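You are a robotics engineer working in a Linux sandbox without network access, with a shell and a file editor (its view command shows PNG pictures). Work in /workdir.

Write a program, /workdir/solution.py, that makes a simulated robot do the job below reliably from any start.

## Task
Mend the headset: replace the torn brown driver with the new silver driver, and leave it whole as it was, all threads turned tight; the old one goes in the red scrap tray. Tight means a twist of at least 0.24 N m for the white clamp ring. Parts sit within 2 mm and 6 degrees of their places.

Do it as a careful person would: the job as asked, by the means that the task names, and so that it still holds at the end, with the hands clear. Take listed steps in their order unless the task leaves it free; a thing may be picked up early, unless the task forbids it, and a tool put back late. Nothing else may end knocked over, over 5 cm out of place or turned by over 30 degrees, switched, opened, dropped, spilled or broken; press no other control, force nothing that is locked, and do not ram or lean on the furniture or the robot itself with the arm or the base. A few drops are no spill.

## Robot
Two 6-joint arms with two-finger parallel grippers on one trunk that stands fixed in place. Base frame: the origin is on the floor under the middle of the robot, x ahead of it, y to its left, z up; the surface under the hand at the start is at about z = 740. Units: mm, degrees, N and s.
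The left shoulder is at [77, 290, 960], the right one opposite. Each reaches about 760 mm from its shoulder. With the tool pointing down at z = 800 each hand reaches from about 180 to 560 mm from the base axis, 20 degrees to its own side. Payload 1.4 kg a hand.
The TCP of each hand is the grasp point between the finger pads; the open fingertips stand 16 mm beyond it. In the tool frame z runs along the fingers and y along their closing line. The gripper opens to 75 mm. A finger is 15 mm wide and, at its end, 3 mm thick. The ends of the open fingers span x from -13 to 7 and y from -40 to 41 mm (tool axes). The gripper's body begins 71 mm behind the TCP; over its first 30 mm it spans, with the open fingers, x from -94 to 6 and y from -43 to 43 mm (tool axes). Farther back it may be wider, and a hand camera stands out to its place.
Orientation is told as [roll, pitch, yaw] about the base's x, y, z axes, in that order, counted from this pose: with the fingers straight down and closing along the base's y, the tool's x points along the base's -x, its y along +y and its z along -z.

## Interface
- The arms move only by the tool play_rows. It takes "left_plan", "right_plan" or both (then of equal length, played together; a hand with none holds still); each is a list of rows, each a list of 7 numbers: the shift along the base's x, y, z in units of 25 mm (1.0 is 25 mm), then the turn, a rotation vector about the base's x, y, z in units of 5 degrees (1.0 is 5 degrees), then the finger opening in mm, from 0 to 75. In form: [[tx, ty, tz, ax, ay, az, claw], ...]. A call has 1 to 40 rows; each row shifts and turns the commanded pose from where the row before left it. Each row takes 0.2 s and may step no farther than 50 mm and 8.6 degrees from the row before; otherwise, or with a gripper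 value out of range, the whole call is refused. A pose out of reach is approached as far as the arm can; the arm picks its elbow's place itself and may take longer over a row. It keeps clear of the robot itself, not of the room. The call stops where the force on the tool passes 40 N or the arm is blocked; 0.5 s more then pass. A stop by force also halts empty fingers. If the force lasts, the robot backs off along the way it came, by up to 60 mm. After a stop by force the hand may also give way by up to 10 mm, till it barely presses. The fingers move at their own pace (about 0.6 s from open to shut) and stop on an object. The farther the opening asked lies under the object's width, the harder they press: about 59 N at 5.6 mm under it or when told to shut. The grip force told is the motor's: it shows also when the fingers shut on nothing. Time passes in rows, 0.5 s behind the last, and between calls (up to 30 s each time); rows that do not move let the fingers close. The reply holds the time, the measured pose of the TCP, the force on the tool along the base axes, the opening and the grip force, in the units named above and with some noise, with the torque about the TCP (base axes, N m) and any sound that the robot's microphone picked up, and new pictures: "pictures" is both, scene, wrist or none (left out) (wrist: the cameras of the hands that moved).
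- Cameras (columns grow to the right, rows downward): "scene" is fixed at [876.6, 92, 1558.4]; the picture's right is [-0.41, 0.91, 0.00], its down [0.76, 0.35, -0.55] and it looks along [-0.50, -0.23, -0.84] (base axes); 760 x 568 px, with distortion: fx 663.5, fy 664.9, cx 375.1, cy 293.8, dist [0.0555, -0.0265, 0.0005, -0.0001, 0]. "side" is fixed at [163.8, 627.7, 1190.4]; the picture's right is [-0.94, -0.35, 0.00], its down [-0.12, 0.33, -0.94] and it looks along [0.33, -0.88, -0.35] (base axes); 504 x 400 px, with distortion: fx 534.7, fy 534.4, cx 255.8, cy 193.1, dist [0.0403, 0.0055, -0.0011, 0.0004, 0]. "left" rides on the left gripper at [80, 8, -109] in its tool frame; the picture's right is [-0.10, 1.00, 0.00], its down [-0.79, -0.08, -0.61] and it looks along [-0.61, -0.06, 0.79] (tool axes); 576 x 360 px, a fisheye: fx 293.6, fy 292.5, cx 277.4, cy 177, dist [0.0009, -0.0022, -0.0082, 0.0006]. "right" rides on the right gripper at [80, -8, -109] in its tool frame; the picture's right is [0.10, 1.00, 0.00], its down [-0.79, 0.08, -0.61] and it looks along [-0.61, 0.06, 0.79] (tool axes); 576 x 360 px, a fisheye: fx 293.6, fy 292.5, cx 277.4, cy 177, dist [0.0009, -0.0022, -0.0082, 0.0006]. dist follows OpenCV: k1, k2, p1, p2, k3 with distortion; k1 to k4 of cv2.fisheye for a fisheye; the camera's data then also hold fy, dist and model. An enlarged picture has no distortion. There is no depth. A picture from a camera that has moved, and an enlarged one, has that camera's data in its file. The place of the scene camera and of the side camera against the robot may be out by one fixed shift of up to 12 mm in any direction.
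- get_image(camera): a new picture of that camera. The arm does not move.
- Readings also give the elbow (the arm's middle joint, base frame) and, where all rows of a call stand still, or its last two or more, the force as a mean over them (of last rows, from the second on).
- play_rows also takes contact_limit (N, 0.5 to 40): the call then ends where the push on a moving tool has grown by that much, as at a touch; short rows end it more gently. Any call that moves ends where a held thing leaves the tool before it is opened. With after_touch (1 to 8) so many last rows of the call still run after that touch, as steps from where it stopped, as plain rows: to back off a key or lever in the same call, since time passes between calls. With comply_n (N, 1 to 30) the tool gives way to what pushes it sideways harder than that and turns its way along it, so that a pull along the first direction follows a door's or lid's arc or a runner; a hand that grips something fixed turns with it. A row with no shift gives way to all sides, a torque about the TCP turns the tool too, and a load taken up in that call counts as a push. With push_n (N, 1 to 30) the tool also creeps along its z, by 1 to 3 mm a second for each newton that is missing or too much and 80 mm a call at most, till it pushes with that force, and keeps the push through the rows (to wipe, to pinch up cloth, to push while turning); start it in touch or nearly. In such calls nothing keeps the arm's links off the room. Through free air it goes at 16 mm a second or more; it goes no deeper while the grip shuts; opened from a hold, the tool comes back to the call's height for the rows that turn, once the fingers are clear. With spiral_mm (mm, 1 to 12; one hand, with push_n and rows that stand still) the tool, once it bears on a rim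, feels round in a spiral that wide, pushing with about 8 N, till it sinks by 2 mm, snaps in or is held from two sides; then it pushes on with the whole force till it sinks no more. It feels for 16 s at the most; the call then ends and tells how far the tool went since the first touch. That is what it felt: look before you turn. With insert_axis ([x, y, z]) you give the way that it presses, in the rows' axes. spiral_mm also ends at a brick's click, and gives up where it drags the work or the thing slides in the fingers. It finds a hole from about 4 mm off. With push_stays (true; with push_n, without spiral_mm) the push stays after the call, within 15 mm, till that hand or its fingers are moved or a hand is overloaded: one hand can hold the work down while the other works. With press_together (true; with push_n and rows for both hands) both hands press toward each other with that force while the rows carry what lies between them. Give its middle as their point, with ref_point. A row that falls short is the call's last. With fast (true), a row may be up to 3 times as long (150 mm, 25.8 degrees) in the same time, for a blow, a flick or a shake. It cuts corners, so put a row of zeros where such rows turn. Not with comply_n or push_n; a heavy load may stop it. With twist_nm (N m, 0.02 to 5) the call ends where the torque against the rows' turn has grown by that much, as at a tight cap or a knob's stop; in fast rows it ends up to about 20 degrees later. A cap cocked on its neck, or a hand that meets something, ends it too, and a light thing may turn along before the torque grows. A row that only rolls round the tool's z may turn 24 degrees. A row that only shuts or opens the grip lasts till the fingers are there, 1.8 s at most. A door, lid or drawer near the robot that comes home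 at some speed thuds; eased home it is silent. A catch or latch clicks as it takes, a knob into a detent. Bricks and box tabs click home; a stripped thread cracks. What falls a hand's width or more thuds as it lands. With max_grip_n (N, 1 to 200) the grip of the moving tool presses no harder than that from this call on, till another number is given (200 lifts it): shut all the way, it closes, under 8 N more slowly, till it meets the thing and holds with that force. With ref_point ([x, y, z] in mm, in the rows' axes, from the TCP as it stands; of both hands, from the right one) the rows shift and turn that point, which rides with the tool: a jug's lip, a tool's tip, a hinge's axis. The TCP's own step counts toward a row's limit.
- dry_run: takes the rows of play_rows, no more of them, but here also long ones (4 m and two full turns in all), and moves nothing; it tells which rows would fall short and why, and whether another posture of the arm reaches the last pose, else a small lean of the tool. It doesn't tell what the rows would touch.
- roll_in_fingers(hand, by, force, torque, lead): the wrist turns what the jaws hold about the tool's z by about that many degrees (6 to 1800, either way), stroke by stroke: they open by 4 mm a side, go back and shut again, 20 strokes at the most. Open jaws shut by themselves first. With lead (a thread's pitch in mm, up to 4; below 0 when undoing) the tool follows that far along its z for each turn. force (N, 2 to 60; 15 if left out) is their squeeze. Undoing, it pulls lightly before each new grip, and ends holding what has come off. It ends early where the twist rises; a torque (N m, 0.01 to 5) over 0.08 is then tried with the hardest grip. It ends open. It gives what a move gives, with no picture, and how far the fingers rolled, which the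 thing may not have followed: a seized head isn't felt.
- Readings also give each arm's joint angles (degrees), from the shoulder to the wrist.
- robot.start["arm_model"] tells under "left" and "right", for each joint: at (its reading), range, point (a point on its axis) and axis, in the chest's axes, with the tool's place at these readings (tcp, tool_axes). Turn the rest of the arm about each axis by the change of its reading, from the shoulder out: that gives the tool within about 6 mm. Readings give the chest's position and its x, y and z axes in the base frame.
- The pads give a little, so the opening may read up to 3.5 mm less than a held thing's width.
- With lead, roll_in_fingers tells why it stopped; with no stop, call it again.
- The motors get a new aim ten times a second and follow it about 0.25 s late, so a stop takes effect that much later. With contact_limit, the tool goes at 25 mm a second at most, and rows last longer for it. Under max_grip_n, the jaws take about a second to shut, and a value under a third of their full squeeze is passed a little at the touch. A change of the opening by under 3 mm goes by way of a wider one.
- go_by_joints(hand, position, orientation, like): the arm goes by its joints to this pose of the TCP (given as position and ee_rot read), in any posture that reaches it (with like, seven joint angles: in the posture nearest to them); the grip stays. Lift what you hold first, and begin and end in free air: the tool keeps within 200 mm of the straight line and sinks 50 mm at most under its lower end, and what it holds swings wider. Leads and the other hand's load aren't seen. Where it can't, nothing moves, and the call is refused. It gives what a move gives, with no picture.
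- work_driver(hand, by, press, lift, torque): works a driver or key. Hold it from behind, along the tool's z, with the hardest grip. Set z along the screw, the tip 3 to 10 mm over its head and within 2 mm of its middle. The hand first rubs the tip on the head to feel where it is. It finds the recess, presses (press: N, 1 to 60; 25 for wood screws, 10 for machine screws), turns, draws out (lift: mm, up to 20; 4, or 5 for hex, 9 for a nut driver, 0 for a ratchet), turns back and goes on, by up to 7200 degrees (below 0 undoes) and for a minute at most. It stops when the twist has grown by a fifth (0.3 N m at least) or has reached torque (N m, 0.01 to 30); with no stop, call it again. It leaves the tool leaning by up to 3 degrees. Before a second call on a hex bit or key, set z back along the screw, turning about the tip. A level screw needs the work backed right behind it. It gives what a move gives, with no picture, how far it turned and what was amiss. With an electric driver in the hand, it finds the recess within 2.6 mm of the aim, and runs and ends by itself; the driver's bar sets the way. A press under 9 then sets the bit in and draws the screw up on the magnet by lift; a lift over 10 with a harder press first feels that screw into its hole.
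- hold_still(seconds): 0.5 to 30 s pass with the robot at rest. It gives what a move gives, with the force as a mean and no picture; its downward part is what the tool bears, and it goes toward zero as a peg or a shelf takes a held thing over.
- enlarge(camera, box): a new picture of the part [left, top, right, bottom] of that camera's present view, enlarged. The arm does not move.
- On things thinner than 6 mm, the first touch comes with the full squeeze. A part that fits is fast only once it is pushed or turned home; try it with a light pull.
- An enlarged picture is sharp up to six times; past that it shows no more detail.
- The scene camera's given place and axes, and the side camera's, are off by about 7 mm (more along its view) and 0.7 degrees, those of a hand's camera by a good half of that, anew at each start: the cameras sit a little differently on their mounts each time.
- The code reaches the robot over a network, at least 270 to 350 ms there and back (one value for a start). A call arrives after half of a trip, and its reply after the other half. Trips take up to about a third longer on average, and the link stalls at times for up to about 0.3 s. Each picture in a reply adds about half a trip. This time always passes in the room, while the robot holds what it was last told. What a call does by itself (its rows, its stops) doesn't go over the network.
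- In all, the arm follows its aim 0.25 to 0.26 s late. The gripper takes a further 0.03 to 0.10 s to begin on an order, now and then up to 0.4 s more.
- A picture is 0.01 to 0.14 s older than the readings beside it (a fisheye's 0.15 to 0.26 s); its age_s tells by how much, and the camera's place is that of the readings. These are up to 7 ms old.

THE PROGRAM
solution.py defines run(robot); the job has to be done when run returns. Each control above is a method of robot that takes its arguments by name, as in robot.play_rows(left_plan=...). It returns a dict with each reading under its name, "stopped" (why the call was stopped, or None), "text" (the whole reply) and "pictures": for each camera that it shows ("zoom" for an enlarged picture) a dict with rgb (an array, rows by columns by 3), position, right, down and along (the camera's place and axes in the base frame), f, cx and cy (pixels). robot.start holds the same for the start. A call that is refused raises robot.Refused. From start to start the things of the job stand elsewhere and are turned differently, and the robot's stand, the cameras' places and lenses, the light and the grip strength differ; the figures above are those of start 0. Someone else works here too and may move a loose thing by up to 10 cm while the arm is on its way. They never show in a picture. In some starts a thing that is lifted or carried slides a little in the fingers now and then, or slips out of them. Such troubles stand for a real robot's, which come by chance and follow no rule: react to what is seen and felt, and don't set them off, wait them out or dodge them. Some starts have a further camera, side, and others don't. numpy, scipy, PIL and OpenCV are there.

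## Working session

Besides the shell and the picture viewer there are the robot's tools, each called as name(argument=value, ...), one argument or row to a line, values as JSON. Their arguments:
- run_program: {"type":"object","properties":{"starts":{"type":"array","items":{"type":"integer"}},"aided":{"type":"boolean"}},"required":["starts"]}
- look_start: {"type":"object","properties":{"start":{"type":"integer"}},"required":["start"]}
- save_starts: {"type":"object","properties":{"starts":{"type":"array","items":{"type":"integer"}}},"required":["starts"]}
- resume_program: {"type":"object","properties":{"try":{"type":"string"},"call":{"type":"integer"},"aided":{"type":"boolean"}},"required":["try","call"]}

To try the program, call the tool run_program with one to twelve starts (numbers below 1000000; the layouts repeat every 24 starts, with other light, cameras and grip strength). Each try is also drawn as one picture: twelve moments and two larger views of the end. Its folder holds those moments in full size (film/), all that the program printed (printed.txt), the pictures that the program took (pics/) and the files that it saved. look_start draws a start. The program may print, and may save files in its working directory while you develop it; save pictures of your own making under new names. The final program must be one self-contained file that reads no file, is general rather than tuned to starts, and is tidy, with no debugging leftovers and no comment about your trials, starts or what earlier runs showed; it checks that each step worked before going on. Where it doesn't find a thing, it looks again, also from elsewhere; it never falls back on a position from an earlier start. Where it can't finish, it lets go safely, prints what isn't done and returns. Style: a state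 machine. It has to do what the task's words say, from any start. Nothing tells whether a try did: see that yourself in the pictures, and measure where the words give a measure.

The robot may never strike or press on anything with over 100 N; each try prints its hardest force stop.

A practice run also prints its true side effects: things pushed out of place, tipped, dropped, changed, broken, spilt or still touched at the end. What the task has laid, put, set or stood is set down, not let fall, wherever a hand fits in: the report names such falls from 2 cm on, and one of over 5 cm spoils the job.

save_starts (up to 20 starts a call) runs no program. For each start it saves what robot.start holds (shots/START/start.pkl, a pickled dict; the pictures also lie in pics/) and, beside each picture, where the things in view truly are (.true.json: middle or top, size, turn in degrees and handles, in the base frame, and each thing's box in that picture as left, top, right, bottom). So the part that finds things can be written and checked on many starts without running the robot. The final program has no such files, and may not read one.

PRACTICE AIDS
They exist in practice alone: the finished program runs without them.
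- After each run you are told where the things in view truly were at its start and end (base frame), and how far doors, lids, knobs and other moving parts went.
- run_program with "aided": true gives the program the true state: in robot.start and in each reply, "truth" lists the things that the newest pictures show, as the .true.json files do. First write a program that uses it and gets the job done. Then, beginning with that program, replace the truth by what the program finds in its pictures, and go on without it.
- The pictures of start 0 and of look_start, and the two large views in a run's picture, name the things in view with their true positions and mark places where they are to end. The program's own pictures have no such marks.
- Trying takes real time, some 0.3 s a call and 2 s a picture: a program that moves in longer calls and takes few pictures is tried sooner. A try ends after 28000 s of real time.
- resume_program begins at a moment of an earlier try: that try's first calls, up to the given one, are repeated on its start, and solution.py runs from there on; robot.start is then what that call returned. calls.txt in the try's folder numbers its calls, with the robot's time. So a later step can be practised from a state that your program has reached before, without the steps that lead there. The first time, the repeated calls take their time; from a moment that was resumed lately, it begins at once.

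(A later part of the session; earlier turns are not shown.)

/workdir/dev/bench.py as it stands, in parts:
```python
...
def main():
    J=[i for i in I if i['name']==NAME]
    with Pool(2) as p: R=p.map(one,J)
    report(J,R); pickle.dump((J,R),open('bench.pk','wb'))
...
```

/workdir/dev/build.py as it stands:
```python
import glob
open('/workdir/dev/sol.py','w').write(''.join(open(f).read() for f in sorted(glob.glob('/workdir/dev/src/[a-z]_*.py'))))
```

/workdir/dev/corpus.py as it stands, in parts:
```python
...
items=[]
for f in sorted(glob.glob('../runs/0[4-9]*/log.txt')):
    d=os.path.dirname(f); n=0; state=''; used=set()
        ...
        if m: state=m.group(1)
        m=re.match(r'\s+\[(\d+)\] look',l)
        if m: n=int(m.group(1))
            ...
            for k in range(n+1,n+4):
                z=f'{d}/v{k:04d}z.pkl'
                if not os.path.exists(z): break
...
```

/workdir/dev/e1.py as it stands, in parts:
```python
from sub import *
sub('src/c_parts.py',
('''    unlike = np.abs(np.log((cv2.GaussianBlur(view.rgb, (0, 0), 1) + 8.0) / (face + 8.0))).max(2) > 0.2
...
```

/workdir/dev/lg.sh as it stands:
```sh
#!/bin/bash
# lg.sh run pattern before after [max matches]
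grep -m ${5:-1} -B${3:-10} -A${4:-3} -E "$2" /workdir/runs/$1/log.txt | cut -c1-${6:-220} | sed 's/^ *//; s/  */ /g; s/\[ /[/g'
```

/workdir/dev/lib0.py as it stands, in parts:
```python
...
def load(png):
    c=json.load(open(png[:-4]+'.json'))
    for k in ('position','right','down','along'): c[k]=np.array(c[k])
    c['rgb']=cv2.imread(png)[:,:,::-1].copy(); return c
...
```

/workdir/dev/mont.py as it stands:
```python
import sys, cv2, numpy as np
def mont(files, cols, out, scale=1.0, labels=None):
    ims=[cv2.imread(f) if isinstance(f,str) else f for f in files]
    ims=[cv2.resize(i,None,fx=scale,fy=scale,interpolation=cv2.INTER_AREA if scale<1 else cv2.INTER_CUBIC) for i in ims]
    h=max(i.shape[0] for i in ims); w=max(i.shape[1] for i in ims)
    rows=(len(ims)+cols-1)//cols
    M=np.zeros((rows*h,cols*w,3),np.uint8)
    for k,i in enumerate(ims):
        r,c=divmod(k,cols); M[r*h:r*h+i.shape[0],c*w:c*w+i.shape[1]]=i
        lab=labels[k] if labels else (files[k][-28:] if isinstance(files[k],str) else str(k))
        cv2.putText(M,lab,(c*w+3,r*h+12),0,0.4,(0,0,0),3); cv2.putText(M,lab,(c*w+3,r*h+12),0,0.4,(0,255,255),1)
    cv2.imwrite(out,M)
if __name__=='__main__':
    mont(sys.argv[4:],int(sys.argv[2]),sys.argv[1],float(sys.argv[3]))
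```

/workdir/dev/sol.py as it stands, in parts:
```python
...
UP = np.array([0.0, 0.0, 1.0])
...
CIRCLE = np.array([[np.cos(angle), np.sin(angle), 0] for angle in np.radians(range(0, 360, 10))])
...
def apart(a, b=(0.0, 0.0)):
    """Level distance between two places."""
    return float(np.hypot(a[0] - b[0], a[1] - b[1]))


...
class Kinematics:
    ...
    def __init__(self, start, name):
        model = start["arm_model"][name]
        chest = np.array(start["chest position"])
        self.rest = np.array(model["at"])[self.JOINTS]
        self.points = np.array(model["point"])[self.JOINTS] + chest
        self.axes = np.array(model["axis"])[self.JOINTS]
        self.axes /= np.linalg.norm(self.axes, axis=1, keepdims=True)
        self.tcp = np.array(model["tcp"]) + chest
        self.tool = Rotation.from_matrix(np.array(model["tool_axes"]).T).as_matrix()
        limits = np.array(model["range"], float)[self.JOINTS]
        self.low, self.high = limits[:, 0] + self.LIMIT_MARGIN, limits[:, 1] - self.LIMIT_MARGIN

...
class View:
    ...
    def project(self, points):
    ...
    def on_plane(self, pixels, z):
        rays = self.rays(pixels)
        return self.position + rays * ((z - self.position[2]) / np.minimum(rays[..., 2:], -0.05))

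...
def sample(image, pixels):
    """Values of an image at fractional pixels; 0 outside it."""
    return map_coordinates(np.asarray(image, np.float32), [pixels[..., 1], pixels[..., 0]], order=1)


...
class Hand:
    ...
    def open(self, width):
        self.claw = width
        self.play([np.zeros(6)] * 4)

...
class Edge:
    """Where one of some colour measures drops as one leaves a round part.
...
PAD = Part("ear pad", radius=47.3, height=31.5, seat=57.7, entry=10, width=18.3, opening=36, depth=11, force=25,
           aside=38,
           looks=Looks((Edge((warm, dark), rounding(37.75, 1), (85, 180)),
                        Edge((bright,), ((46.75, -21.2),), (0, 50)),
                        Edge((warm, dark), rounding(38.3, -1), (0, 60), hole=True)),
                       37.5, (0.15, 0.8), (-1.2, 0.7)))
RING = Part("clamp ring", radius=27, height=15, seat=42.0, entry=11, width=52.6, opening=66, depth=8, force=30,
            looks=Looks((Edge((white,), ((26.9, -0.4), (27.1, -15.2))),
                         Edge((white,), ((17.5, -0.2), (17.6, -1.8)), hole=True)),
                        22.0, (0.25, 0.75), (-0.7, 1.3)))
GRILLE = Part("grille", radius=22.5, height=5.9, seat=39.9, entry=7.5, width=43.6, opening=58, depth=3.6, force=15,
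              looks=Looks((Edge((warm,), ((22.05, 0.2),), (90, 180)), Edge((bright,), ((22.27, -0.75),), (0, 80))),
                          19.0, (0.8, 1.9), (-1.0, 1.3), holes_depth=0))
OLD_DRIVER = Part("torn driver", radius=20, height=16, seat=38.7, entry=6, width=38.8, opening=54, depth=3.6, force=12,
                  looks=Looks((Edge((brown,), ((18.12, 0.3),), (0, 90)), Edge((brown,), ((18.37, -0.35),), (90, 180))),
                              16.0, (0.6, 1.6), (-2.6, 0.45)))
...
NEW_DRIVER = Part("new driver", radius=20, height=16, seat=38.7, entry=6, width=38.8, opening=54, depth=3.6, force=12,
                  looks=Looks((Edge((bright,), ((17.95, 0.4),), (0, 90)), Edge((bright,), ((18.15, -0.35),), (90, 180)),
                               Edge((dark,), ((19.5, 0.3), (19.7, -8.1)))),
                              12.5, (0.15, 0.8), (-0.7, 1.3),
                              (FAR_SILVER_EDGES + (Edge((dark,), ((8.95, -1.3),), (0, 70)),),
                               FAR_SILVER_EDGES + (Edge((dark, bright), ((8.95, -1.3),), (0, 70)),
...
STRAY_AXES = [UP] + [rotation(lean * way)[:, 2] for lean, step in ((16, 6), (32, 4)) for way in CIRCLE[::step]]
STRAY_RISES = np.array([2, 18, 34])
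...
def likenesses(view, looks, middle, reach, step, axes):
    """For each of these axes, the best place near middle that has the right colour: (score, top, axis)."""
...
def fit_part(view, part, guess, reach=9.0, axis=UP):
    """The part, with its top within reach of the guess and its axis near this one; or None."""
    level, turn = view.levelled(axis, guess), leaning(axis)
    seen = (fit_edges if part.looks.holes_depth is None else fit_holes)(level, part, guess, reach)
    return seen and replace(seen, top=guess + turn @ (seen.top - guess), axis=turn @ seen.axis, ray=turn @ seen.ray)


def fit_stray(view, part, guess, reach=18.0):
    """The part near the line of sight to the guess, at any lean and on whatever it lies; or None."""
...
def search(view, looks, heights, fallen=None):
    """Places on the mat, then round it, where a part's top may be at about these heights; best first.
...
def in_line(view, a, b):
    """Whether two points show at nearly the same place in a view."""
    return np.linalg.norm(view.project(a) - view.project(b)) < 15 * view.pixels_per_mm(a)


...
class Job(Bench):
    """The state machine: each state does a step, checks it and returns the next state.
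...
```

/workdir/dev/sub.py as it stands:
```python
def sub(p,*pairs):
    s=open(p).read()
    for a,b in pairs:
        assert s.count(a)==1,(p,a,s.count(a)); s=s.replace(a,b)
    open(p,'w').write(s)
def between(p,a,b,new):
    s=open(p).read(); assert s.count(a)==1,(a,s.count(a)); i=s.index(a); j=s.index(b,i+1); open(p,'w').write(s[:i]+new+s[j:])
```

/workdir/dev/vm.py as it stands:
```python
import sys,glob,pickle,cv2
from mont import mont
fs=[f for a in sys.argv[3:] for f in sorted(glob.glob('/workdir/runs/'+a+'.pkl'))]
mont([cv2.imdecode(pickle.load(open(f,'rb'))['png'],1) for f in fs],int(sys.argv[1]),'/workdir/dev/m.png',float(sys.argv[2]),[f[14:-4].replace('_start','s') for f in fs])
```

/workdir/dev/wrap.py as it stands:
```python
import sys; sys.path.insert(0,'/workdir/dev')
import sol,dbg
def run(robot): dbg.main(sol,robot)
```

```bash
cd /workdir/dev; cat > b5.py <<'E'
import re,glob,pickle,numpy as np,os,sol,dbg
from sol import *
from multiprocessing import Pool
def vec(s): return np.array([float(x) for x in s.split()])
WARM=replace(OLD_DRIVER,looks=replace(OLD_DRIVER.looks,edges=(Edge((warm,),((18.35,0.3),),(0,90)),Edge((warm,),((18.6,-0.35),),(90,180)))))
items=[]
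for f in sorted(glob.glob('../runs/0[4-9]*/log.txt')):
    d=os.path.dirname(f); n=0
    for l in open(f):
        m=re.match(r'\s+\[(\d+)\] look',l)
        if m: n=int(m.group(1))
        m=re.match(r'\s+fit\* \d+s torn driver: guess=\[(.*?)\] top=\[(.*?)\].*lean=([\d.]+).*q=([\d.]+)',l)
        if m and float(m.group(4))>0.65:
            g=vec(m.group(1))
            for k in range(n+1,n+12):
                z=f'{d}/v{k:04d}z.pkl'
                if not os.path.exists(z): break
                p=pickle.load(open(z,'rb'))
                if apart(p['point'],g)<0.3: items.append((z,f'{d}/v{n:04d}w.pkl',g,vec(m.group(2)),np.linalg.norm(g-p['position']))); break
def one(it):
    z,w,g,t,dist=it; v=dbg.load(sol,z); out=[z[8:-4],round(dist),t]
    for P in (WARM,OLD_DRIVER):
        r=fit_stray(v,P,g); out.append(r and (r.top,round(r.lean),round(float(r.quality),2)))
        if dist>220:
            W=dbg.load(sol,w); pl=search(W,P.looks,P.height+STRAY_RISES,t); out.append(f'rank {[i for i,p in enumerate(pl) if in_line(W,p,t)]}/{len(pl)}')
    return out
print(len(items))
with Pool(2) as p:
    for r in p.imap(one,items[:60]): print(*r)
E
time OMP_NUM_THREADS=1 timeout 550 python3 b5.py
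```

```text
41
045_start54/v0439z 397 [ -91.  -164.6   16. ] (array([ -91. , -164.6,   16. ]), 1, 0.86) rank [0]/6 (array([ -91.5, -165.5,   17. ]), 0, 1.0) rank [0]/8
045_start54/v0443z 179 [ -90.1 -164.4   15.6] (array([ -90.1, -164.4,   15.6]), 1, 0.96) (array([ -90.1, -164.5,   15.3]), 0, 1.0)
045_start66/v0567z 555 [ -22.7 -127.    25.7] (array([ -21.3, -129.4,   24.1]), 2, 1.0) rank [1]/7 (array([ -16.8, -136.5,   19.8]), 1, 1.0) rank [1]/8
045_start66/v0571z 176 [ -14.  -142.6   15.6] (array([ -13.5, -142.4,   14.7]), 1, 1.0) (array([ -14. , -142.6,   15.3]), 1, 1.0)
045_start66/v0618z 653 [ -29.  -186.4   19.4] (array([ -24.5, -195. ,   14.6]), 3, 0.85) rank [1]/7 (array([ -21.8, -200.4,   11.5]), 1, 1.0) rank [2]/8
045_start66/v0622z 177 [ -26.  -193.5   15.5] (array([ -25.4, -193.2,   14.6]), 1, 0.99) (array([ -25.9, -193.4,   15.1]), 1, 1.0)
052_start80/v0409z 265 [-36.6 -35.8  12.4] (array([-36.6, -35.8,  12.4]), 9, 0.82) rank [0]/1 (array([-36.7, -35.7,  14.4]), 1, 1.0) rank [0]/1
052_start80/v0416z 175 [-35.9 -36.6  15.5] (array([-36.1, -36.4,  15.9]), 1, 0.92) (array([-35.8, -36.6,  15.2]), 0, 1.0)
052_start82/v0404z 374 [-115.6 -212.4   11.1] (array([-115.6, -212.4,   11.1]), 7, 0.82) rank [0]/3 (array([-116. , -212.7,   12.9]), 1, 1.0) rank [0]/5
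052_start82/v0412z 179 [-115.  -214.1   15.1] (array([-114.9, -213.9,   14.8]), 4, 0.86) (array([-115.2, -214.2,   14.4]), 1, 1.0)
056_start113/v0362z 490 [-32.2 -33.2  24.3] (array([-32.2, -33.2,  24.3]), 2, 1.0) rank [0]/5 None rank [0]/4
056_start113/v0372z 178 [-27.  -44.4  15.4] (array([-27. , -44.4,  15.4]), 0, 1.0) (array([-27.3, -44. ,  15.9]), 0, 1.0)
062_start137/v0387z 490 [-32.8 -26.7  22.6] (array([-32.8, -26.7,  22.6]), 2, 1.0) rank [0]/4 (array([-29.7, -33.5,  17.4]), 1, 1.0) rank [0]/4
062_start137/v0397z 183 [-27.8 -36.2  14.6] (array([-27.8, -36.2,  14.6]), 1, 0.99) (array([-28.2, -35.7,  15.2]), 0, 1.0)
063_start128/v0384z 468 [-36.3 -35.6  16. ] (array([-36.3, -35.6,  16. ]), 3, 0.97) rank [0]/5 None rank [0]/5
063_start128/v0395z 177 [-35.7 -36.5  15.2] (array([-35.7, -36.5,  15.2]), 1, 0.97) (array([-35.9, -36.3,  15.4]), 0, 1.0)
063_start131/v0373z 471 [-29.1 -43.6  16. ] (array([-29.1, -43.6,  16. ]), 4, 1.0) rank [0]/6 (array([-27.7, -46.1,  14. ]), 1, 1.0) rank [0]/5
063_start131/v0382z 172 [-28.1 -44.8  14.9] (array([-28. , -44.8,  14.9]), 1, 0.94) (array([-28.4, -44.5,  15.4]), 1, 1.0)
063_start131/v0400z 446 [-31.4 -39.   20. ] (array([-31.4, -39. ,  20. ]), 3, 1.0) rank [0]/5 (array([-29.6, -42.5,  17.2]), 1, 1.0) rank [0]/5
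063_start131/v0409z 172 [-28.4 -44.5  15.6] (array([-28.4, -44.5,  15.6]), 1, 1.0) (array([-28.5, -44.3,  15.6]), 1, 1.0)
063_start131/v0427z 447 [-31.5 -39.   20. ] (array([-31.5, -39. ,  20. ]), 3, 1.0) rank [0]/5 (array([-29.4, -42.7,  17. ]), 0, 1.0) rank [0]/5
063_start131/v0436z 172 [-28.1 -44.7  15.1] (array([-28.1, -44.7,  15.1]), 1, 1.0) (array([-28.5, -44.3,  15.7]), 1, 1.0)
063_start131/v0453z 472 [-29.3 -43.   16.5] (array([-29.3, -43. ,  16.5]), 4, 1.0) rank [0]/6 (array([-27.7, -45.9,  14.2]), 1, 1.0) rank [0]/6
063_start131/v0463z 172 [-28.2 -44.7  15.2] (array([-28.2, -44.7,  15.2]), 1, 0.97) (array([-28.6, -44.3,  15.7]), 1, 1.0)
063_start131/v0480z 448 [-31.3 -39.4  19.6] (array([-31.3, -39.4,  19.6]), 3, 1.0) rank [0]/5 (array([-29.5, -42.7,  16.9]), 1, 1.0) rank [0]/6
063_start131/v0489z 173 [-28.1 -44.8  14.9] (array([-28.1, -44.8,  14.9]), 1, 0.97) (array([-28.5, -44.4,  15.4]), 1, 1.0)
063_start131/v0513z 486 [-36.4 -58.1  27.6] (array([-36.4, -58.1,  27.6]), 2, 0.92) rank [0]/2 None rank [0]/1
063_start131/v0520z 173 [-28.9 -43.7  15.1] (array([-28.6, -43.9,  14.6]), 7, 0.82) (array([-28.5, -44.3,  15.6]), 1, 1.0)
063_start131/v0524z 172 [-28.8 -44.2  16.3] (array([-28.8, -44.2,  16.3]), 0, 0.96) (array([-28.7, -44.2,  16. ]), 0, 1.0)
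063_start131/v0532z 150 [-29.1 -44.1  17.2] (array([-29.1, -44.1,  17.2]), 3, 0.9) (array([-28.7, -44.4,  15.7]), 0, 1.0)
063_start131/v0542z 140 [-29.4 -45.   16.6] (array([-29.5, -44.9,  16.7]), 3, 0.96) (array([-29.1, -45.5,  15. ]), 1, 1.0)
063_start131/v0644z 434 [-30.9 -23.1  20. ] (array([-30.9, -23.1,  20. ]), 3, 0.94) rank [0]/6 (array([-29.1, -26.8,  17.2]), 0, 1.0) rank [0]/5
063_start131/v0654z 172 [-27.9 -28.8  14.9] (array([-27.9, -28.8,  14.9]), 1, 0.96) (array([-28.4, -28.4,  15.5]), 1, 1.0)
063_start131/v0671z 437 [-30.9 -23.8  19.4] (array([-30.9, -23.8,  19.4]), 3, 0.94) rank [0]/6 (array([-29.5, -26.8,  17.2]), 0, 1.0) rank [0]/6
063_start131/v0681z 172 [-27.9 -28.8  14.9] (array([-27.9, -28.8,  14.9]), 1, 1.0) (array([-28.3, -28.5,  15.4]), 1, 1.0)
063_start131/v0699z 437 [-31.1 -23.6  19.5] (array([-31.1, -23.6,  19.5]), 3, 0.93) rank [0]/5 None rank [0]/6
063_start131/v0708z 173 [-27.9 -28.7  15.1] (array([-27.9, -28.7,  15.1]), 1, 1.0) (array([-28.3, -28.4,  15.6]), 1, 1.0)
063_start131/v0725z 438 [-31.1 -23.3  19.7] (array([-31.1, -23.3,  19.7]), 3, 0.93) rank [0]/5 (array([-29.4, -26.5,  17.3]), 1, 1.0) rank [0]/5
063_start131/v0735z 173 [-28.  -28.7  15. ] (array([-28. , -28.7,  15. ]), 1, 1.0) (array([-28.4, -28.3,  15.6]), 1, 1.0)
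063_start143/v0463z 432 [ -44.8 -168.8   13. ] (array([ -44.8, -168.8,   13. ]), 6, 0.86) rank [0]/4 (array([ -46.2, -170.4,   16. ]), 1, 1.0) rank [0]/6
063_start143/v0472z 171 [ -46.4 -171.4   15.6] (array([ -46.4, -171.4,   15.6]), 1, 0.99) (array([ -46.3, -171.2,   14.9]), 1, 1.0)
real	1m38.037s
user	3m6.040s
sys	0m0.213s
```

```bash
cd /workdir/dev; cat > t3.py <<'E'
import sol,dbg,numpy as np
from sol import *
for f in ('056_start113/v0362z','063_start128/v0384z','063_start131/v0513z','063_start131/v0699z'):
    v=dbg.load(sol,f'../runs/{f}.pkl'); g=v.info['point']; part=OLD_DRIVER
    middles = [v.on_plane(v.project(g), z) for z in g[2] + np.array([-16, 0, 16])]
    trials = sorted([t for m in middles for t in likenesses(v, part.looks, m, 18, 2, STRAY_AXES)],key=lambda t:-t[0])
    print(f,g,len(trials))
    for s,top,axis in trials[:10]:
        r=fit_part(v,part,top,3,axis); print('  ',round(s,2),top,round(np.degrees(np.arccos(axis[2]))),r and (r.top,round(r.lean),round(r.quality,2)))
E
OMP_NUM_THREADS=1 python3 t3.py
```

```text
056_start113/v0362z [-37.5 -20.   34. ] 1
   0.97 [-37.5 -22.   34. ] 0 None
063_start128/v0384z [-40.  -32.5  18. ] 1
   0.99 [-46.5 -15.2  34. ] 0 None
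063_start131/v0513z [-30. -50.  18.] 5
   0.67 [-39.3 -65.4  34. ] 0 None
   0.5 [-22.6 -28.6   1.7] 16 None
   0.47 [-35.5 -59.6  32.1] 16 None
   0.44 [-19.  -18.7  -0.6] 16 None
   0.42 [-26.3 -38.2  15.4] 16 None
063_start131/v0699z [-40.   -7.5  34. ] 1
   0.97 [-40.   -7.5  34. ] 0 None
```

```bash
cd /workdir/dev; cat > t3.py <<'E'
import sol,dbg,numpy as np
from sol import *
np.set_printoptions(precision=2)
sol.face_matches=lambda *a:True
for f in ('056_start113/v0362z','063_start128/v0384z','063_start131/v0513z','063_start131/v0699z'):
    v=dbg.load(sol,f'../runs/{f}.pkl'); g=v.info['point']; part=OLD_DRIVER
    r=fit_stray(v,part,g); print(f,r and (r.top,round(r.lean),round(r.quality,2)))
    for rad in (16,14,12):
        px=v.project(r.top+rad*CIRCLE); print('  ',rad,np.percentile(sample(v.warmth,px),[5,35,65,95]),np.percentile(sample(v.light,px),[5,35,65,95]),(sample(v.clear,px)>0.9).sum())
E
OMP_NUM_THREADS=1 python3 t3.py; python3 vm.py 4 0.6 056_start113/v0362z 063_start128/v0384z 063_start131/v0513z 063_start131/v0699z
```

```text
056_start113/v0362z (array([-28.04, -42.58,  16.97]), 0, np.float64(1.0))
   16 [0.88 1.01 1.04 1.1 ] [0.4  0.43 0.47 0.52] 36
   14 [1.02 1.04 1.04 1.05] [0.49 0.5  0.5  0.51] 36
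   12 [0.89 1.   1.06 1.1 ] [0.4  0.47 0.49 0.53] 36
063_start128/v0384z (array([-35.  , -38.  ,  14.07]), 1, np.float64(1.0))
   16 [0.89 1.01 1.05 1.09] [0.39 0.42 0.47 0.52] 36
   14 [1.02 1.03 1.04 1.04] [0.47 0.48 0.48 0.49] 36
   12 [0.87 0.99 1.07 1.09] [0.32 0.45 0.47 0.52] 36
063_start131/v0513z (array([-31.12, -45.83,  18.01]), 0, np.float64(1.0))
   16 [0.42 0.89 1.04 1.09] [-0.46  0.35  0.45  0.5 ] 26
   14 [0.43 1.05 1.06 1.07] [-0.45  0.46  0.47  0.47] 28
   12 [0.66 0.96 1.09 1.13] [-0.37  0.42  0.45  0.5 ] 32
063_start131/v0699z (array([-29.29, -27.06,  16.79]), 1, np.float64(1.0))
   16 [0.85 1.01 1.06 1.1 ] [0.39 0.42 0.47 0.52] 36
   14 [1.02 1.03 1.04 1.04] [0.48 0.48 0.48 0.49] 36
   12 [0.85 0.99 1.07 1.1 ] [0.37 0.45 0.48 0.52] 36
```

View /workdir/dev/m.png

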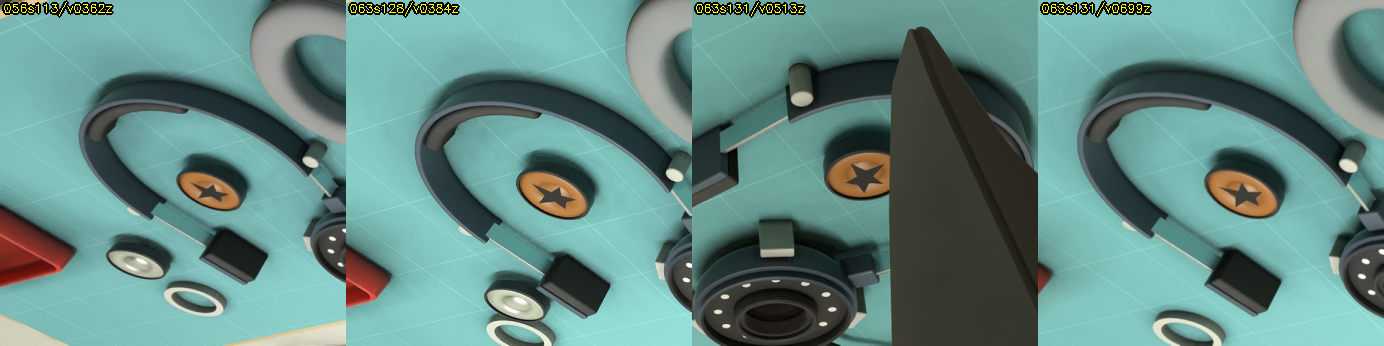

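```bash
cd /workdir/dev; cat > b6.py <<'E'
import pickle,numpy as np,sol,dbg
from sol import *
from multiprocessing import Pool
np.set_printoptions(precision=2)
I=[i for i in pickle.load(open('corpus.pk','rb')) if i['old']]
PARTS={p.name:p for p in (PAD,RING,GRILLE,OLD_DRIVER,NEW_DRIVER)}
def one(i):
    v=dbg.load(sol,i['file']); p=PARTS[i['name']]
    px=v.project(i['old'][0]+p.looks.face_radius*CIRCLE); px=px[sample(v.clear,px)>0.9]
    c=v.project(i['old'][0]+2.5*CIRCLE-1*UP)
    if len(px)<5: return None
    return np.r_[np.percentile(sample(v.warmth,px),[30,70]),np.percentile(sample(v.light,px),[30,70]),np.median(sample(v.warmth,c)),np.median(sample(v.light,c))]
with Pool(2) as p: R=p.map(one,I,chunksize=20)
for n,p in PARTS.items():
    X=np.array([r for i,r in zip(I,R) if i['name']==n and r is not None])
    print(n,len(X),p.looks.face_warmth,p.looks.face_light)
    print('   warmth lo',np.percentile(X[:,0],[0,1,5,50]),'hi',np.percentile(X[:,1],[50,95,99,100]))
    print('   light  lo',np.percentile(X[:,2],[0,1,5,50]),'hi',np.percentile(X[:,3],[50,95,99,100]))
    print('   centre w',np.percentile(X[:,4],[0,1,5,50,95,99,100]),'l',np.percentile(X[:,5],[0,1,5,50,95,99,100]))
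E
time OMP_NUM_THREADS=1 python3 b6.py
```

```text
ear pad 633 (0.15, 0.8) (-1.2, 0.7)
   warmth lo [0.39 0.39 0.39 0.4 ] hi [0.42 0.44 0.44 1.14]
   light  lo [-0.76 -0.68 -0.59 -0.32] hi [0.18 0.37 0.49 0.6 ]
   centre w [-0.68 -0.59 -0.4   0.45  1.17  1.22  1.27] l [-2.27 -2.1  -1.73  0.01  0.52  0.73  0.79]
clamp ring 1251 (0.25, 0.75) (-0.7, 1.3)
   warmth lo [0.34 0.45 0.45 0.47] hi [0.48 0.5  0.5  0.52]
   light  lo [-0.39 -0.29 -0.17  0.21] hi [0.34 0.57 0.67 0.84]
   centre w [-0.42 -0.3  -0.22  1.18  1.24  1.26  1.3 ] l [-1.8  -1.59 -1.34  0.05  0.41  0.48  0.68]
grille 534 (0.8, 1.9) (-1.0, 1.3)
   warmth lo [0.39 0.4  0.42 1.17] hi [1.2  1.22 1.25 1.27]
   light  lo [-0.7  -0.66 -0.41  0.15] hi [0.36 0.48 0.52 0.6 ]
   centre w [1.12 1.13 1.14 1.18 1.21 1.22 1.23] l [-0.05  0.06  0.15  0.3   0.45  0.49  0.57]
torn driver 353 (0.6, 1.6) (-2.6, 0.45)
   warmth lo [0.44 0.74 0.81 0.94] hi [1.04 1.11 1.13 1.15]
   light  lo [-1.6  -1.4  -1.27 -0.42] hi [-0.25  0.08  0.21  0.31]
   centre w [0.43 0.45 0.46 0.48 0.53 1.04 1.09] l [-1.67 -1.62 -1.48 -1.27 -0.79 -0.37  0.1 ]
new driver 679 (0.15, 0.8) (-0.7, 1.3)
   warmth lo [0.36 0.4  0.42 0.44] hi [0.44 0.46 0.47 0.51]
   light  lo [-0.67 -0.16 -0.03  0.28] hi [0.44 0.6  0.7  0.73]
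   centre w [0.37 0.41 0.42 0.44 0.46 0.47 0.49] l [-0.66 -0.17 -0.    0.31  0.55  0.65  0.72]
real	0m22.819s
user	0m35.212s
sys	0m8.667s
```

```bash
cd /workdir/dev; cat > e5.py <<'E'
from sub import *
sub('src/c_parts.py',('(-2.6, 0.45)','(-2.6, 1.0)'),('(-1.2, 0.7)','(-1.2, 0.85)'),('12.5, (0.15, 0.8), (-0.7, 1.3)','12.5, (0.15, 0.8), (-0.85, 1.3)'))
E
python3 e5.py && python3 build.py && OMP_NUM_THREADS=1 timeout 550 python3 b5.py | grep -c None
cat > veer.py <<'E'
import sys; sys.path.insert(0,'/workdir/dev')
import sol,dbg,random
v=random.choice((20,-20)); sol.Job.VEERS=(v,-v,0,0,10,-10,0,20,-20,0)
def run(robot):
    print('VEER',v); dbg.main(sol,robot)
E
cp veer.py ../solution.py
```

```text
0
```

run_program(
  starts=[146,155,144,145,147,148,149,150],
)

```text
start 146: the program ran to its end; ended at 1367 s after 1055 calls; force stops 0; side effects: none; picture: runs/064_start146/film.png
truly, at the start (base frame, mm): new silver driver middle [624.0, -74.0, 760.0], turned 151.0 degrees; copper grille middle [426.0, 136.0, 789.0], turned -45.0 degrees; white clamp ring middle [426.0, 136.0, 787.0], turned -45.0 degrees; grey ear pad middle [426.0, 136.0, 793.0], turned -45.0 degrees; torn brown driver middle [426.0, 136.0, 783.0], turned -45.0 degrees; scrap top [573.0, -156.0, 756.0], turned -45.0 degrees; one-ear headset middle [382.0, 95.0, 768.0], turned -45.0 degrees; teal work board middle [403.0, 71.0, 756.0], turned -45.0 degrees; red scrap tray middle [573.0, -156.0, 763.0], turned -45.0 degrees
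truly, at the end (base frame, mm): new silver driver middle [427.0, 136.0, 783.0], turned 163.0 degrees; copper grille middle [427.0, 136.0, 789.0], turned -99.0 degrees; white clamp ring middle [428.0, 136.0, 786.0], turned 18.0 degrees; grey ear pad middle [428.0, 136.0, 793.0], turned -40.0 degrees; torn brown driver middle [575.0, -154.0, 764.0], turned -64.0 degrees; scrap top [573.0, -156.0, 756.0], turned -45.0 degrees; one-ear headset middle [383.0, 96.0, 768.0], turned -46.0 degrees; teal work board middle [403.0, 71.0, 756.0], turned -45.0 degrees; red scrap tray middle [573.0, -156.0, 763.0], turned -45.0 degrees
VEER -20
get bearings
loosen pad
take pad off
unscrew ring
take ring off
take grille off
take old driver out
scrap old driver
check tray
fit new driver
fit grille
set ring on
tighten ring
fit pad
The headset is mended.

start 155: the program ran to its end; ended at 1465 s after 1069 calls; force stops 0; side effects: none; picture: runs/064_start155/film.png
truly, at the start (base frame, mm): new silver driver middle [528.0, -135.0, 760.0], turned 113.0 degrees; copper grille middle [447.0, 145.0, 789.0], turned -90.0 degrees; white clamp ring middle [447.0, 145.0, 787.0], turned -90.0 degrees; grey ear pad middle [447.0, 145.0, 793.0], turned -90.0 degrees; torn brown driver middle [447.0, 145.0, 783.0], turned -90.0 degrees; scrap top [345.0, -165.0, 756.0], turned -90.0 degrees; red scrap tray middle [345.0, -165.0, 763.0], turned -90.0 degrees; one-ear headset middle [387.0, 148.0, 768.0], turned -90.0 degrees; teal work board middle [385.0, 115.0, 756.0], turned -90.0 degrees; headset leaflet middle [678.0, 164.0, 873.0], turned -90.0 degrees
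truly, at the end (base frame, mm): new silver driver middle [446.0, 145.0, 783.0], turned 131.0 degrees; copper grille middle [446.0, 145.0, 789.0], turned -95.0 degrees; white clamp ring middle [446.0, 145.0, 786.0], turned -25.0 degrees; grey ear pad middle [446.0, 145.0, 793.0], turned -87.0 degrees; torn brown driver middle [349.0, -165.0, 764.0], turned -175.0 degrees; scrap top [345.0, -165.0, 756.0], turned -90.0 degrees; red scrap tray middle [345.0, -165.0, 763.0], turned -90.0 degrees; one-ear headset middle [386.0, 148.0, 768.0], turned -91.0 degrees; teal work board middle [385.0, 115.0, 756.0], turned -90.0 degrees
VEER 20
get bearings
loosen pad
take pad off
unscrew ring
take ring off
take grille off
take old driver out
scrap old driver
check tray
fit new driver
fit grille
set ring on
tighten ring
fit pad
The headset is mended.

start 144: the program ran to its end; ended at 1406 s after 1022 calls; force stops 0; side effects: none; picture: runs/064_start144/film.png
truly, at the start (base frame, mm): new silver driver middle [424.0, -84.0, 760.0], turned -74.0 degrees; copper grille middle [497.0, 95.0, 789.0], turned -90.0 degrees; white clamp ring middle [497.0, 95.0, 787.0], turned -90.0 degrees; grey ear pad middle [497.0, 95.0, 793.0], turned -90.0 degrees; torn brown driver middle [497.0, 95.0, 783.0], turned -90.0 degrees; scrap top [395.0, -215.0, 756.0], turned -90.0 degrees; one-ear headset middle [437.0, 97.0, 768.0], turned -90.0 degrees; teal work board middle [435.0, 65.0, 756.0], turned -90.0 degrees; red scrap tray middle [395.0, -215.0, 763.0], turned -90.0 degrees
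truly, at the end (base frame, mm): new silver driver middle [497.0, 94.0, 783.0], turned -77.0 degrees; copper grille middle [497.0, 95.0, 789.0], turned -100.0 degrees; white clamp ring middle [497.0, 94.0, 786.0], turned -29.0 degrees; grey ear pad middle [497.0, 94.0, 793.0], turned -91.0 degrees; torn brown driver middle [397.0, -216.0, 764.0], turned -154.0 degrees; scrap top [395.0, -215.0, 756.0], turned -90.0 degrees; red scrap tray middle [395.0, -215.0, 763.0], turned -90.0 degrees; one-ear headset middle [437.0, 98.0, 768.0], turned -91.0 degrees; teal work board middle [435.0, 65.0, 756.0], turned -90.0 degrees
VEER -20
get bearings
loosen pad
take pad off
unscrew ring
take ring off
take grille off
take old driver out
  setback: the fingers do not come over the torn driver
recover
take old driver out
scrap old driver
check tray
fit new driver
fit grille
set ring on
tighten ring
fit pad
The headset is mended.

start 145: the program ran to its end; ended at 1424 s after 1052 calls; force stops 0; side effects: none; picture: runs/064_start145/film.png
truly, at the start (base frame, mm): new silver driver middle [484.0, -186.0, 760.0], turned 64.0 degrees; copper grille middle [497.0, 95.0, 789.0], turned -90.0 degrees; white clamp ring middle [497.0, 95.0, 787.0], turned -90.0 degrees; grey ear pad middle [497.0, 95.0, 793.0], turned -90.0 degrees; torn brown driver middle [497.0, 95.0, 783.0], turned -90.0 degrees; scrap top [395.0, -215.0, 756.0], turned -90.0 degrees; red scrap tray middle [395.0, -215.0, 763.0], turned -90.0 degrees; one-ear headset middle [437.0, 97.0, 768.0], turned -90.0 degrees; teal work board middle [435.0, 65.0, 756.0], turned -90.0 degrees
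truly, at the end (base frame, mm): new silver driver middle [497.0, 94.0, 783.0], turned 105.0 degrees; copper grille middle [496.0, 94.0, 789.0], turned -97.0 degrees; white clamp ring middle [497.0, 94.0, 786.0], turned -28.0 degrees; grey ear pad middle [497.0, 94.0, 793.0], turned -89.0 degrees; torn brown driver middle [397.0, -216.0, 764.0], turned -152.0 degrees; scrap top [395.0, -215.0, 756.0], turned -90.0 degrees; red scrap tray middle [395.0, -215.0, 763.0], turned -90.0 degrees; one-ear headset middle [437.0, 98.0, 768.0], turned -91.0 degrees; teal work board middle [435.0, 65.0, 756.0], turned -90.0 degrees
VEER 20
get bearings
loosen pad
take pad off
unscrew ring
take ring off
take grille off
take old driver out
scrap old driver
check tray
fit new driver
fit grille
set ring on
tighten ring
fit pad
The headset is mended.

start 147: the program ran to its end; ended at 1465 s after 1080 calls; force stops 0; side effects: none; picture: runs/064_start147/film.png
truly, at the start (base frame, mm): new silver driver middle [506.0, 17.0, 760.0], turned 38.0 degrees; copper grille middle [547.0, 195.0, 789.0], turned -90.0 degrees; white clamp ring middle [547.0, 195.0, 787.0], turned -90.0 degrees; grey ear pad middle [547.0, 195.0, 793.0], turned -90.0 degrees; torn brown driver middle [547.0, 195.0, 783.0], turned -90.0 degrees; scrap top [445.0, -115.0, 756.0], turned -90.0 degrees; red scrap tray middle [445.0, -115.0, 763.0], turned -90.0 degrees; one-ear headset middle [487.0, 197.0, 768.0], turned -90.0 degrees; teal work board middle [485.0, 165.0, 756.0], turned -90.0 degrees
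truly, at the end (base frame, mm): new silver driver middle [547.0, 194.0, 783.0], turned 62.0 degrees; copper grille middle [546.0, 195.0, 789.0], turned -95.0 degrees; white clamp ring middle [547.0, 194.0, 786.0], turned -15.0 degrees; grey ear pad middle [547.0, 194.0, 793.0], turned -87.0 degrees; torn brown driver middle [448.0, -116.0, 764.0], turned -120.0 degrees; scrap top [445.0, -115.0, 756.0], turned -90.0 degrees; red scrap tray middle [445.0, -115.0, 763.0], turned -90.0 degrees; one-ear headset middle [487.0, 198.0, 768.0], turned -91.0 degrees; teal work board middle [485.0, 165.0, 756.0], turned -90.0 degrees
VEER -20
get bearings
loosen pad
take pad off
unscrew ring
take ring off
take grille off
take old driver out
scrap old driver
check tray
fit new driver
  setback: the new driver does not sit level in the fingers
recover
fit new driver
fit grille
set ring on
tighten ring
fit pad
The headset is mended.

start 148: the program ran to its end; ended at 1283 s after 978 calls; force stops 0; side effects: none; picture: runs/064_start148/film.png
truly, at the start (base frame, mm): new silver driver middle [503.0, -7.0, 760.0], turned 123.0 degrees; copper grille middle [447.0, 195.0, 789.0], turned -90.0 degrees; white clamp ring middle [447.0, 195.0, 787.0], turned -90.0 degrees; grey ear pad middle [447.0, 195.0, 793.0], turned -90.0 degrees; torn brown driver middle [447.0, 195.0, 783.0], turned -90.0 degrees; scrap top [495.0, -107.0, 756.0], turned 7.0 degrees; one-ear headset middle [387.0, 197.0, 768.0], turned -90.0 degrees; teal work board middle [385.0, 165.0, 756.0], turned -90.0 degrees; red scrap tray middle [495.0, -107.0, 763.0], turned 7.0 degrees; headset leaflet middle [713.0, 170.0, 873.0], turned -83.0 degrees
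truly, at the end (base frame, mm): new silver driver middle [446.0, 195.0, 783.0], turned 89.0 degrees; copper grille middle [445.0, 195.0, 789.0], turned -95.0 degrees; white clamp ring middle [446.0, 195.0, 786.0], turned -24.0 degrees; grey ear pad middle [446.0, 195.0, 793.0], turned -91.0 degrees; torn brown driver middle [496.0, -108.0, 764.0], turned -117.0 degrees; scrap top [495.0, -107.0, 756.0], turned 7.0 degrees; one-ear headset middle [386.0, 198.0, 768.0], turned -91.0 degrees; teal work board middle [385.0, 165.0, 756.0], turned -90.0 degrees; red scrap tray middle [495.0, -107.0, 763.0], turned 7.0 degrees
VEER -20
get bearings
loosen pad
take pad off
unscrew ring
take ring off
take grille off
take old driver out
scrap old driver
check tray
fit new driver
fit grille
set ring on
tighten ring
fit pad
The headset is mended.

start 149: the program ran to its end; ended at 1397 s after 1043 calls; force stops 0; side effects: none; picture: runs/064_start149/film.png
truly, at the start (base frame, mm): new silver driver middle [582.0, 148.0, 760.0], turned 102.0 degrees; copper grille middle [497.0, 145.0, 789.0], turned -90.0 degrees; white clamp ring middle [497.0, 145.0, 787.0], turned -90.0 degrees; grey ear pad middle [497.0, 145.0, 793.0], turned -90.0 degrees; torn brown driver middle [497.0, 145.0, 783.0], turned -90.0 degrees; scrap top [395.0, -165.0, 756.0], turned -90.0 degrees; red scrap tray middle [395.0, -165.0, 763.0], turned -90.0 degrees; one-ear headset middle [437.0, 148.0, 768.0], turned -90.0 degrees; teal work board middle [435.0, 115.0, 756.0], turned -90.0 degrees
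truly, at the end (base frame, mm): new silver driver middle [497.0, 144.0, 783.0], turned 146.0 degrees; copper grille middle [496.0, 144.0, 789.0], turned -96.0 degrees; white clamp ring middle [497.0, 144.0, 786.0], turned -14.0 degrees; grey ear pad middle [497.0, 144.0, 793.0], turned -90.0 degrees; torn brown driver middle [399.0, -166.0, 764.0], turned -168.0 degrees; scrap top [395.0, -165.0, 756.0], turned -90.0 degrees; red scrap tray middle [395.0, -165.0, 763.0], turned -90.0 degrees; one-ear headset middle [437.0, 148.0, 768.0], turned -91.0 degrees; teal work board middle [435.0, 115.0, 756.0], turned -90.0 degrees
VEER 20
get bearings
loosen pad
take pad off
unscrew ring
take ring off
take grille off
take old driver out
scrap old driver
check tray
fit new driver
fit grille
set ring on
tighten ring
fit pad
The headset is mended.

start 150: the program ran to its end; ended at 1488 s after 1079 calls; force stops 0; side effects: none; picture: runs/064_start150/film.png
truly, at the start (base frame, mm): new silver driver middle [502.0, -94.0, 760.0], turned 55.0 degrees; copper grille middle [497.0, 195.0, 789.0], turned -90.0 degrees; white clamp ring middle [497.0, 195.0, 787.0], turned -90.0 degrees; grey ear pad middle [497.0, 195.0, 793.0], turned -90.0 degrees; torn brown driver middle [497.0, 195.0, 783.0], turned -90.0 degrees; scrap top [395.0, -115.0, 756.0], turned -90.0 degrees; one-ear headset middle [437.0, 197.0, 768.0], turned -90.0 degrees; teal work board middle [435.0, 165.0, 756.0], turned -90.0 degrees; red scrap tray middle [395.0, -115.0, 763.0], turned -90.0 degrees; headset leaflet middle [751.0, 102.0, 873.0], turned -99.0 degrees
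truly, at the end (base frame, mm): new silver driver middle [497.0, 194.0, 783.0], turned 88.0 degrees; copper grille middle [496.0, 195.0, 789.0], turned -95.0 degrees; white clamp ring middle [497.0, 194.0, 786.0], turned 11.0 degrees; grey ear pad middle [497.0, 194.0, 793.0], turned -88.0 degrees; torn brown driver middle [399.0, -116.0, 764.0], turned -121.0 degrees; scrap top [395.0, -115.0, 756.0], turned -90.0 degrees; red scrap tray middle [395.0, -115.0, 763.0], turned -90.0 degrees; one-ear headset middle [437.0, 198.0, 768.0], turned -91.0 degrees; teal work board middle [435.0, 165.0, 756.0], turned -90.0 degrees
VEER -20
get bearings
loosen pad
take pad off
unscrew ring
take ring off
take grille off
take old driver out
scrap old driver
check tray
fit new driver
fit grille
set ring on
tighten ring
fit pad
The headset is mended.
```

```bash
cd /workdir/dev; cp sol.py sol_064.py; cp -r src src_064; cp wrap.py ../solution.py; ./lg.sh 064_start147 'not sit level' 22 3 1 200; ./lg.sh 064_start144 'do not come over' 14 1 1 200
```

```text
check tray
== check_tray at call 480, t=669.9, real 15:17:45
[484] look r tip=[-34.8 -279.6 72.1] rpy=[0. -12.5 25.4] jump=[0.4 -0.6 0.1] n=[356] w=74.5
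fit new driver
== fit_new_driver at call 484, t=675.5, real 15:17:50
[486] look r tip=[-221.4 -329.6 215. ] rpy=[-0.5 -12.4 55.2] jump=[-0.9 2.2 0.1] n=[266, 267] w=74.5
fit new driver: guess=[20. -147.5 16. ] top=[23.4 -144. 13.3] at_h=[20.8 -146.4 16. ] lean=0.7 q=0.87
[490] look l tip=[22.4 -149.9 45.4] rpy=[-3.2 -15.5 -50.4] jump=[0.2 -0.3 0.6] n=[275] w=53.8
fit new driver: guess=[20.8 -146.4 16. ] top=[21. -147.3 16.4] at_h=[21.2 -147.5 16. ] lean=1.5 q=0.99
[494] look l tip=[20. -150.4 33.6] rpy=[-4.2 -14.7 -31.4] jump=[-0.3 -0.4 -1.2] n=[215] w=53.8
fit new driver: guess=[21.2 -147.5 16. ] top=[21.1 -147.7 16. ] at_h=[21.1 -147.7 16. ] lean=0.2 q=0.97
[500] descend () {'above': 12.6} ok=True steps=3 tip-goal=[-0.6 -0.6 13.2]
[501] look l tip=[21.6 -148.5 25.3] rpy=[-0.1 -14.2 -32.3] jump=[-0.1 0.2 0.5] n=[189] w=53.8
fit new driver: guess=[21.1 -147.7 16. ] top=[21.2 -147.9 15.9] at_h=[21.1 -147.8 16. ] lean=0.1 q=0.97
[504] descend () {'above': 7.1} ok=True steps=2 tip-goal=[0.7 -1.2 7.9]
[507] descend () {'stall': 3} ok=True steps=3 tip-goal=[-1. 0.3 -0.4]
[509] shut 12 w=39.0 moved=[-1.3 0.6 -0.3] lag=[-0. -3.4 2.9]
[510] look l tip=[20.1 -147.9 12.1] rpy=[-0.1 -13.9 -32.3] jump=[-0.3 -0.6 0. ] n=[172] w=39.0
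fit new driver: guess=[21.1 -147.8 16. ] top=[21.2 -148.6 15.9] at_h=[21.1 -148.5 16. ] lean=1.2 q=0.99
[521] look l tip=[64. 23.9 62.6] rpy=[-3.3 -16.3 -31.2] jump=[1.6 -2.6 2.2] n=[283] w=39.0
cup [62.6 29.3 0. ]
fit new driver: guess=[64.9 23.5 66.5] top=[65.1 23.4 66.3] at_h=[64.9 23.5 66.5] lean=5.0@90 q=0.98
setback: the new driver does not sit level in the fingers
recover
== recover at call 523, t=None, real 15:18:53
[527] look l tip=[-112.7 192.9 40. ] rpy=[-4.3 -16.2 11.8] jump=[2.3 0.9 0.6] n=[234] w=39.0
take old driver out
== take_old_driver_out at call 355, t=516.9, real 15:14:56
[359] look l tip=[64.6 30.4 62.1] rpy=[0.4 -12.4 -44.5] jump=[1.8 2.2 -1.8] n=[247] w=44.8
cup [60.9 30.3 0. ]
fit torn driver: guess=[60.9 30.3 39.7] top=[60.8 30.1 39.1] at_h=[60.5 30.5 39.7] lean=0.1 q=1.00
[364] descend () {'above': 12.6} ok=True steps=3 tip-goal=[1. 0.1 12.8]
[365] look l tip=[63.1 29.3 47.8] rpy=[0. -11.9 -45. ] jump=[0.2 0.4 -0.2] n=[231] w=44.8
cup [60.8 30.4 0.1]
fit torn driver: guess=[60.8 30.4 39.7] top=[60.6 30.3 39.3] at_h=[60.4 30.6 39.7] lean=0.3 q=0.99
[367] descend () {'above': 7.1} ok=True steps=1 tip-goal=[1.3 0.1 8. ]
[372] look l tip=[59.6 29.3 38.2] rpy=[-0.1 -11.5 -45.2] jump=[-0.4 -0.1 -0.1] n=[225] w=44.8
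[374] look l tip=[62.8 27.7 38.5] rpy=[-0. -11.9 -45.2] jump=[0.2 -0. -0.1] n=[216] w=44.8
[379] look l tip=[62.7 27.6 38.4] rpy=[-0. -11.9 -45.2] jump=[-0.1 -0.7 0. ] n=[213] w=44.8
[384] look l tip=[62.6 27.6 38.7] rpy=[-0. -11.8 -45.3] jump=[-0.6 -0.6 0.1] n=[210] w=44.8
setback: the fingers do not come over the torn driver
recover
```

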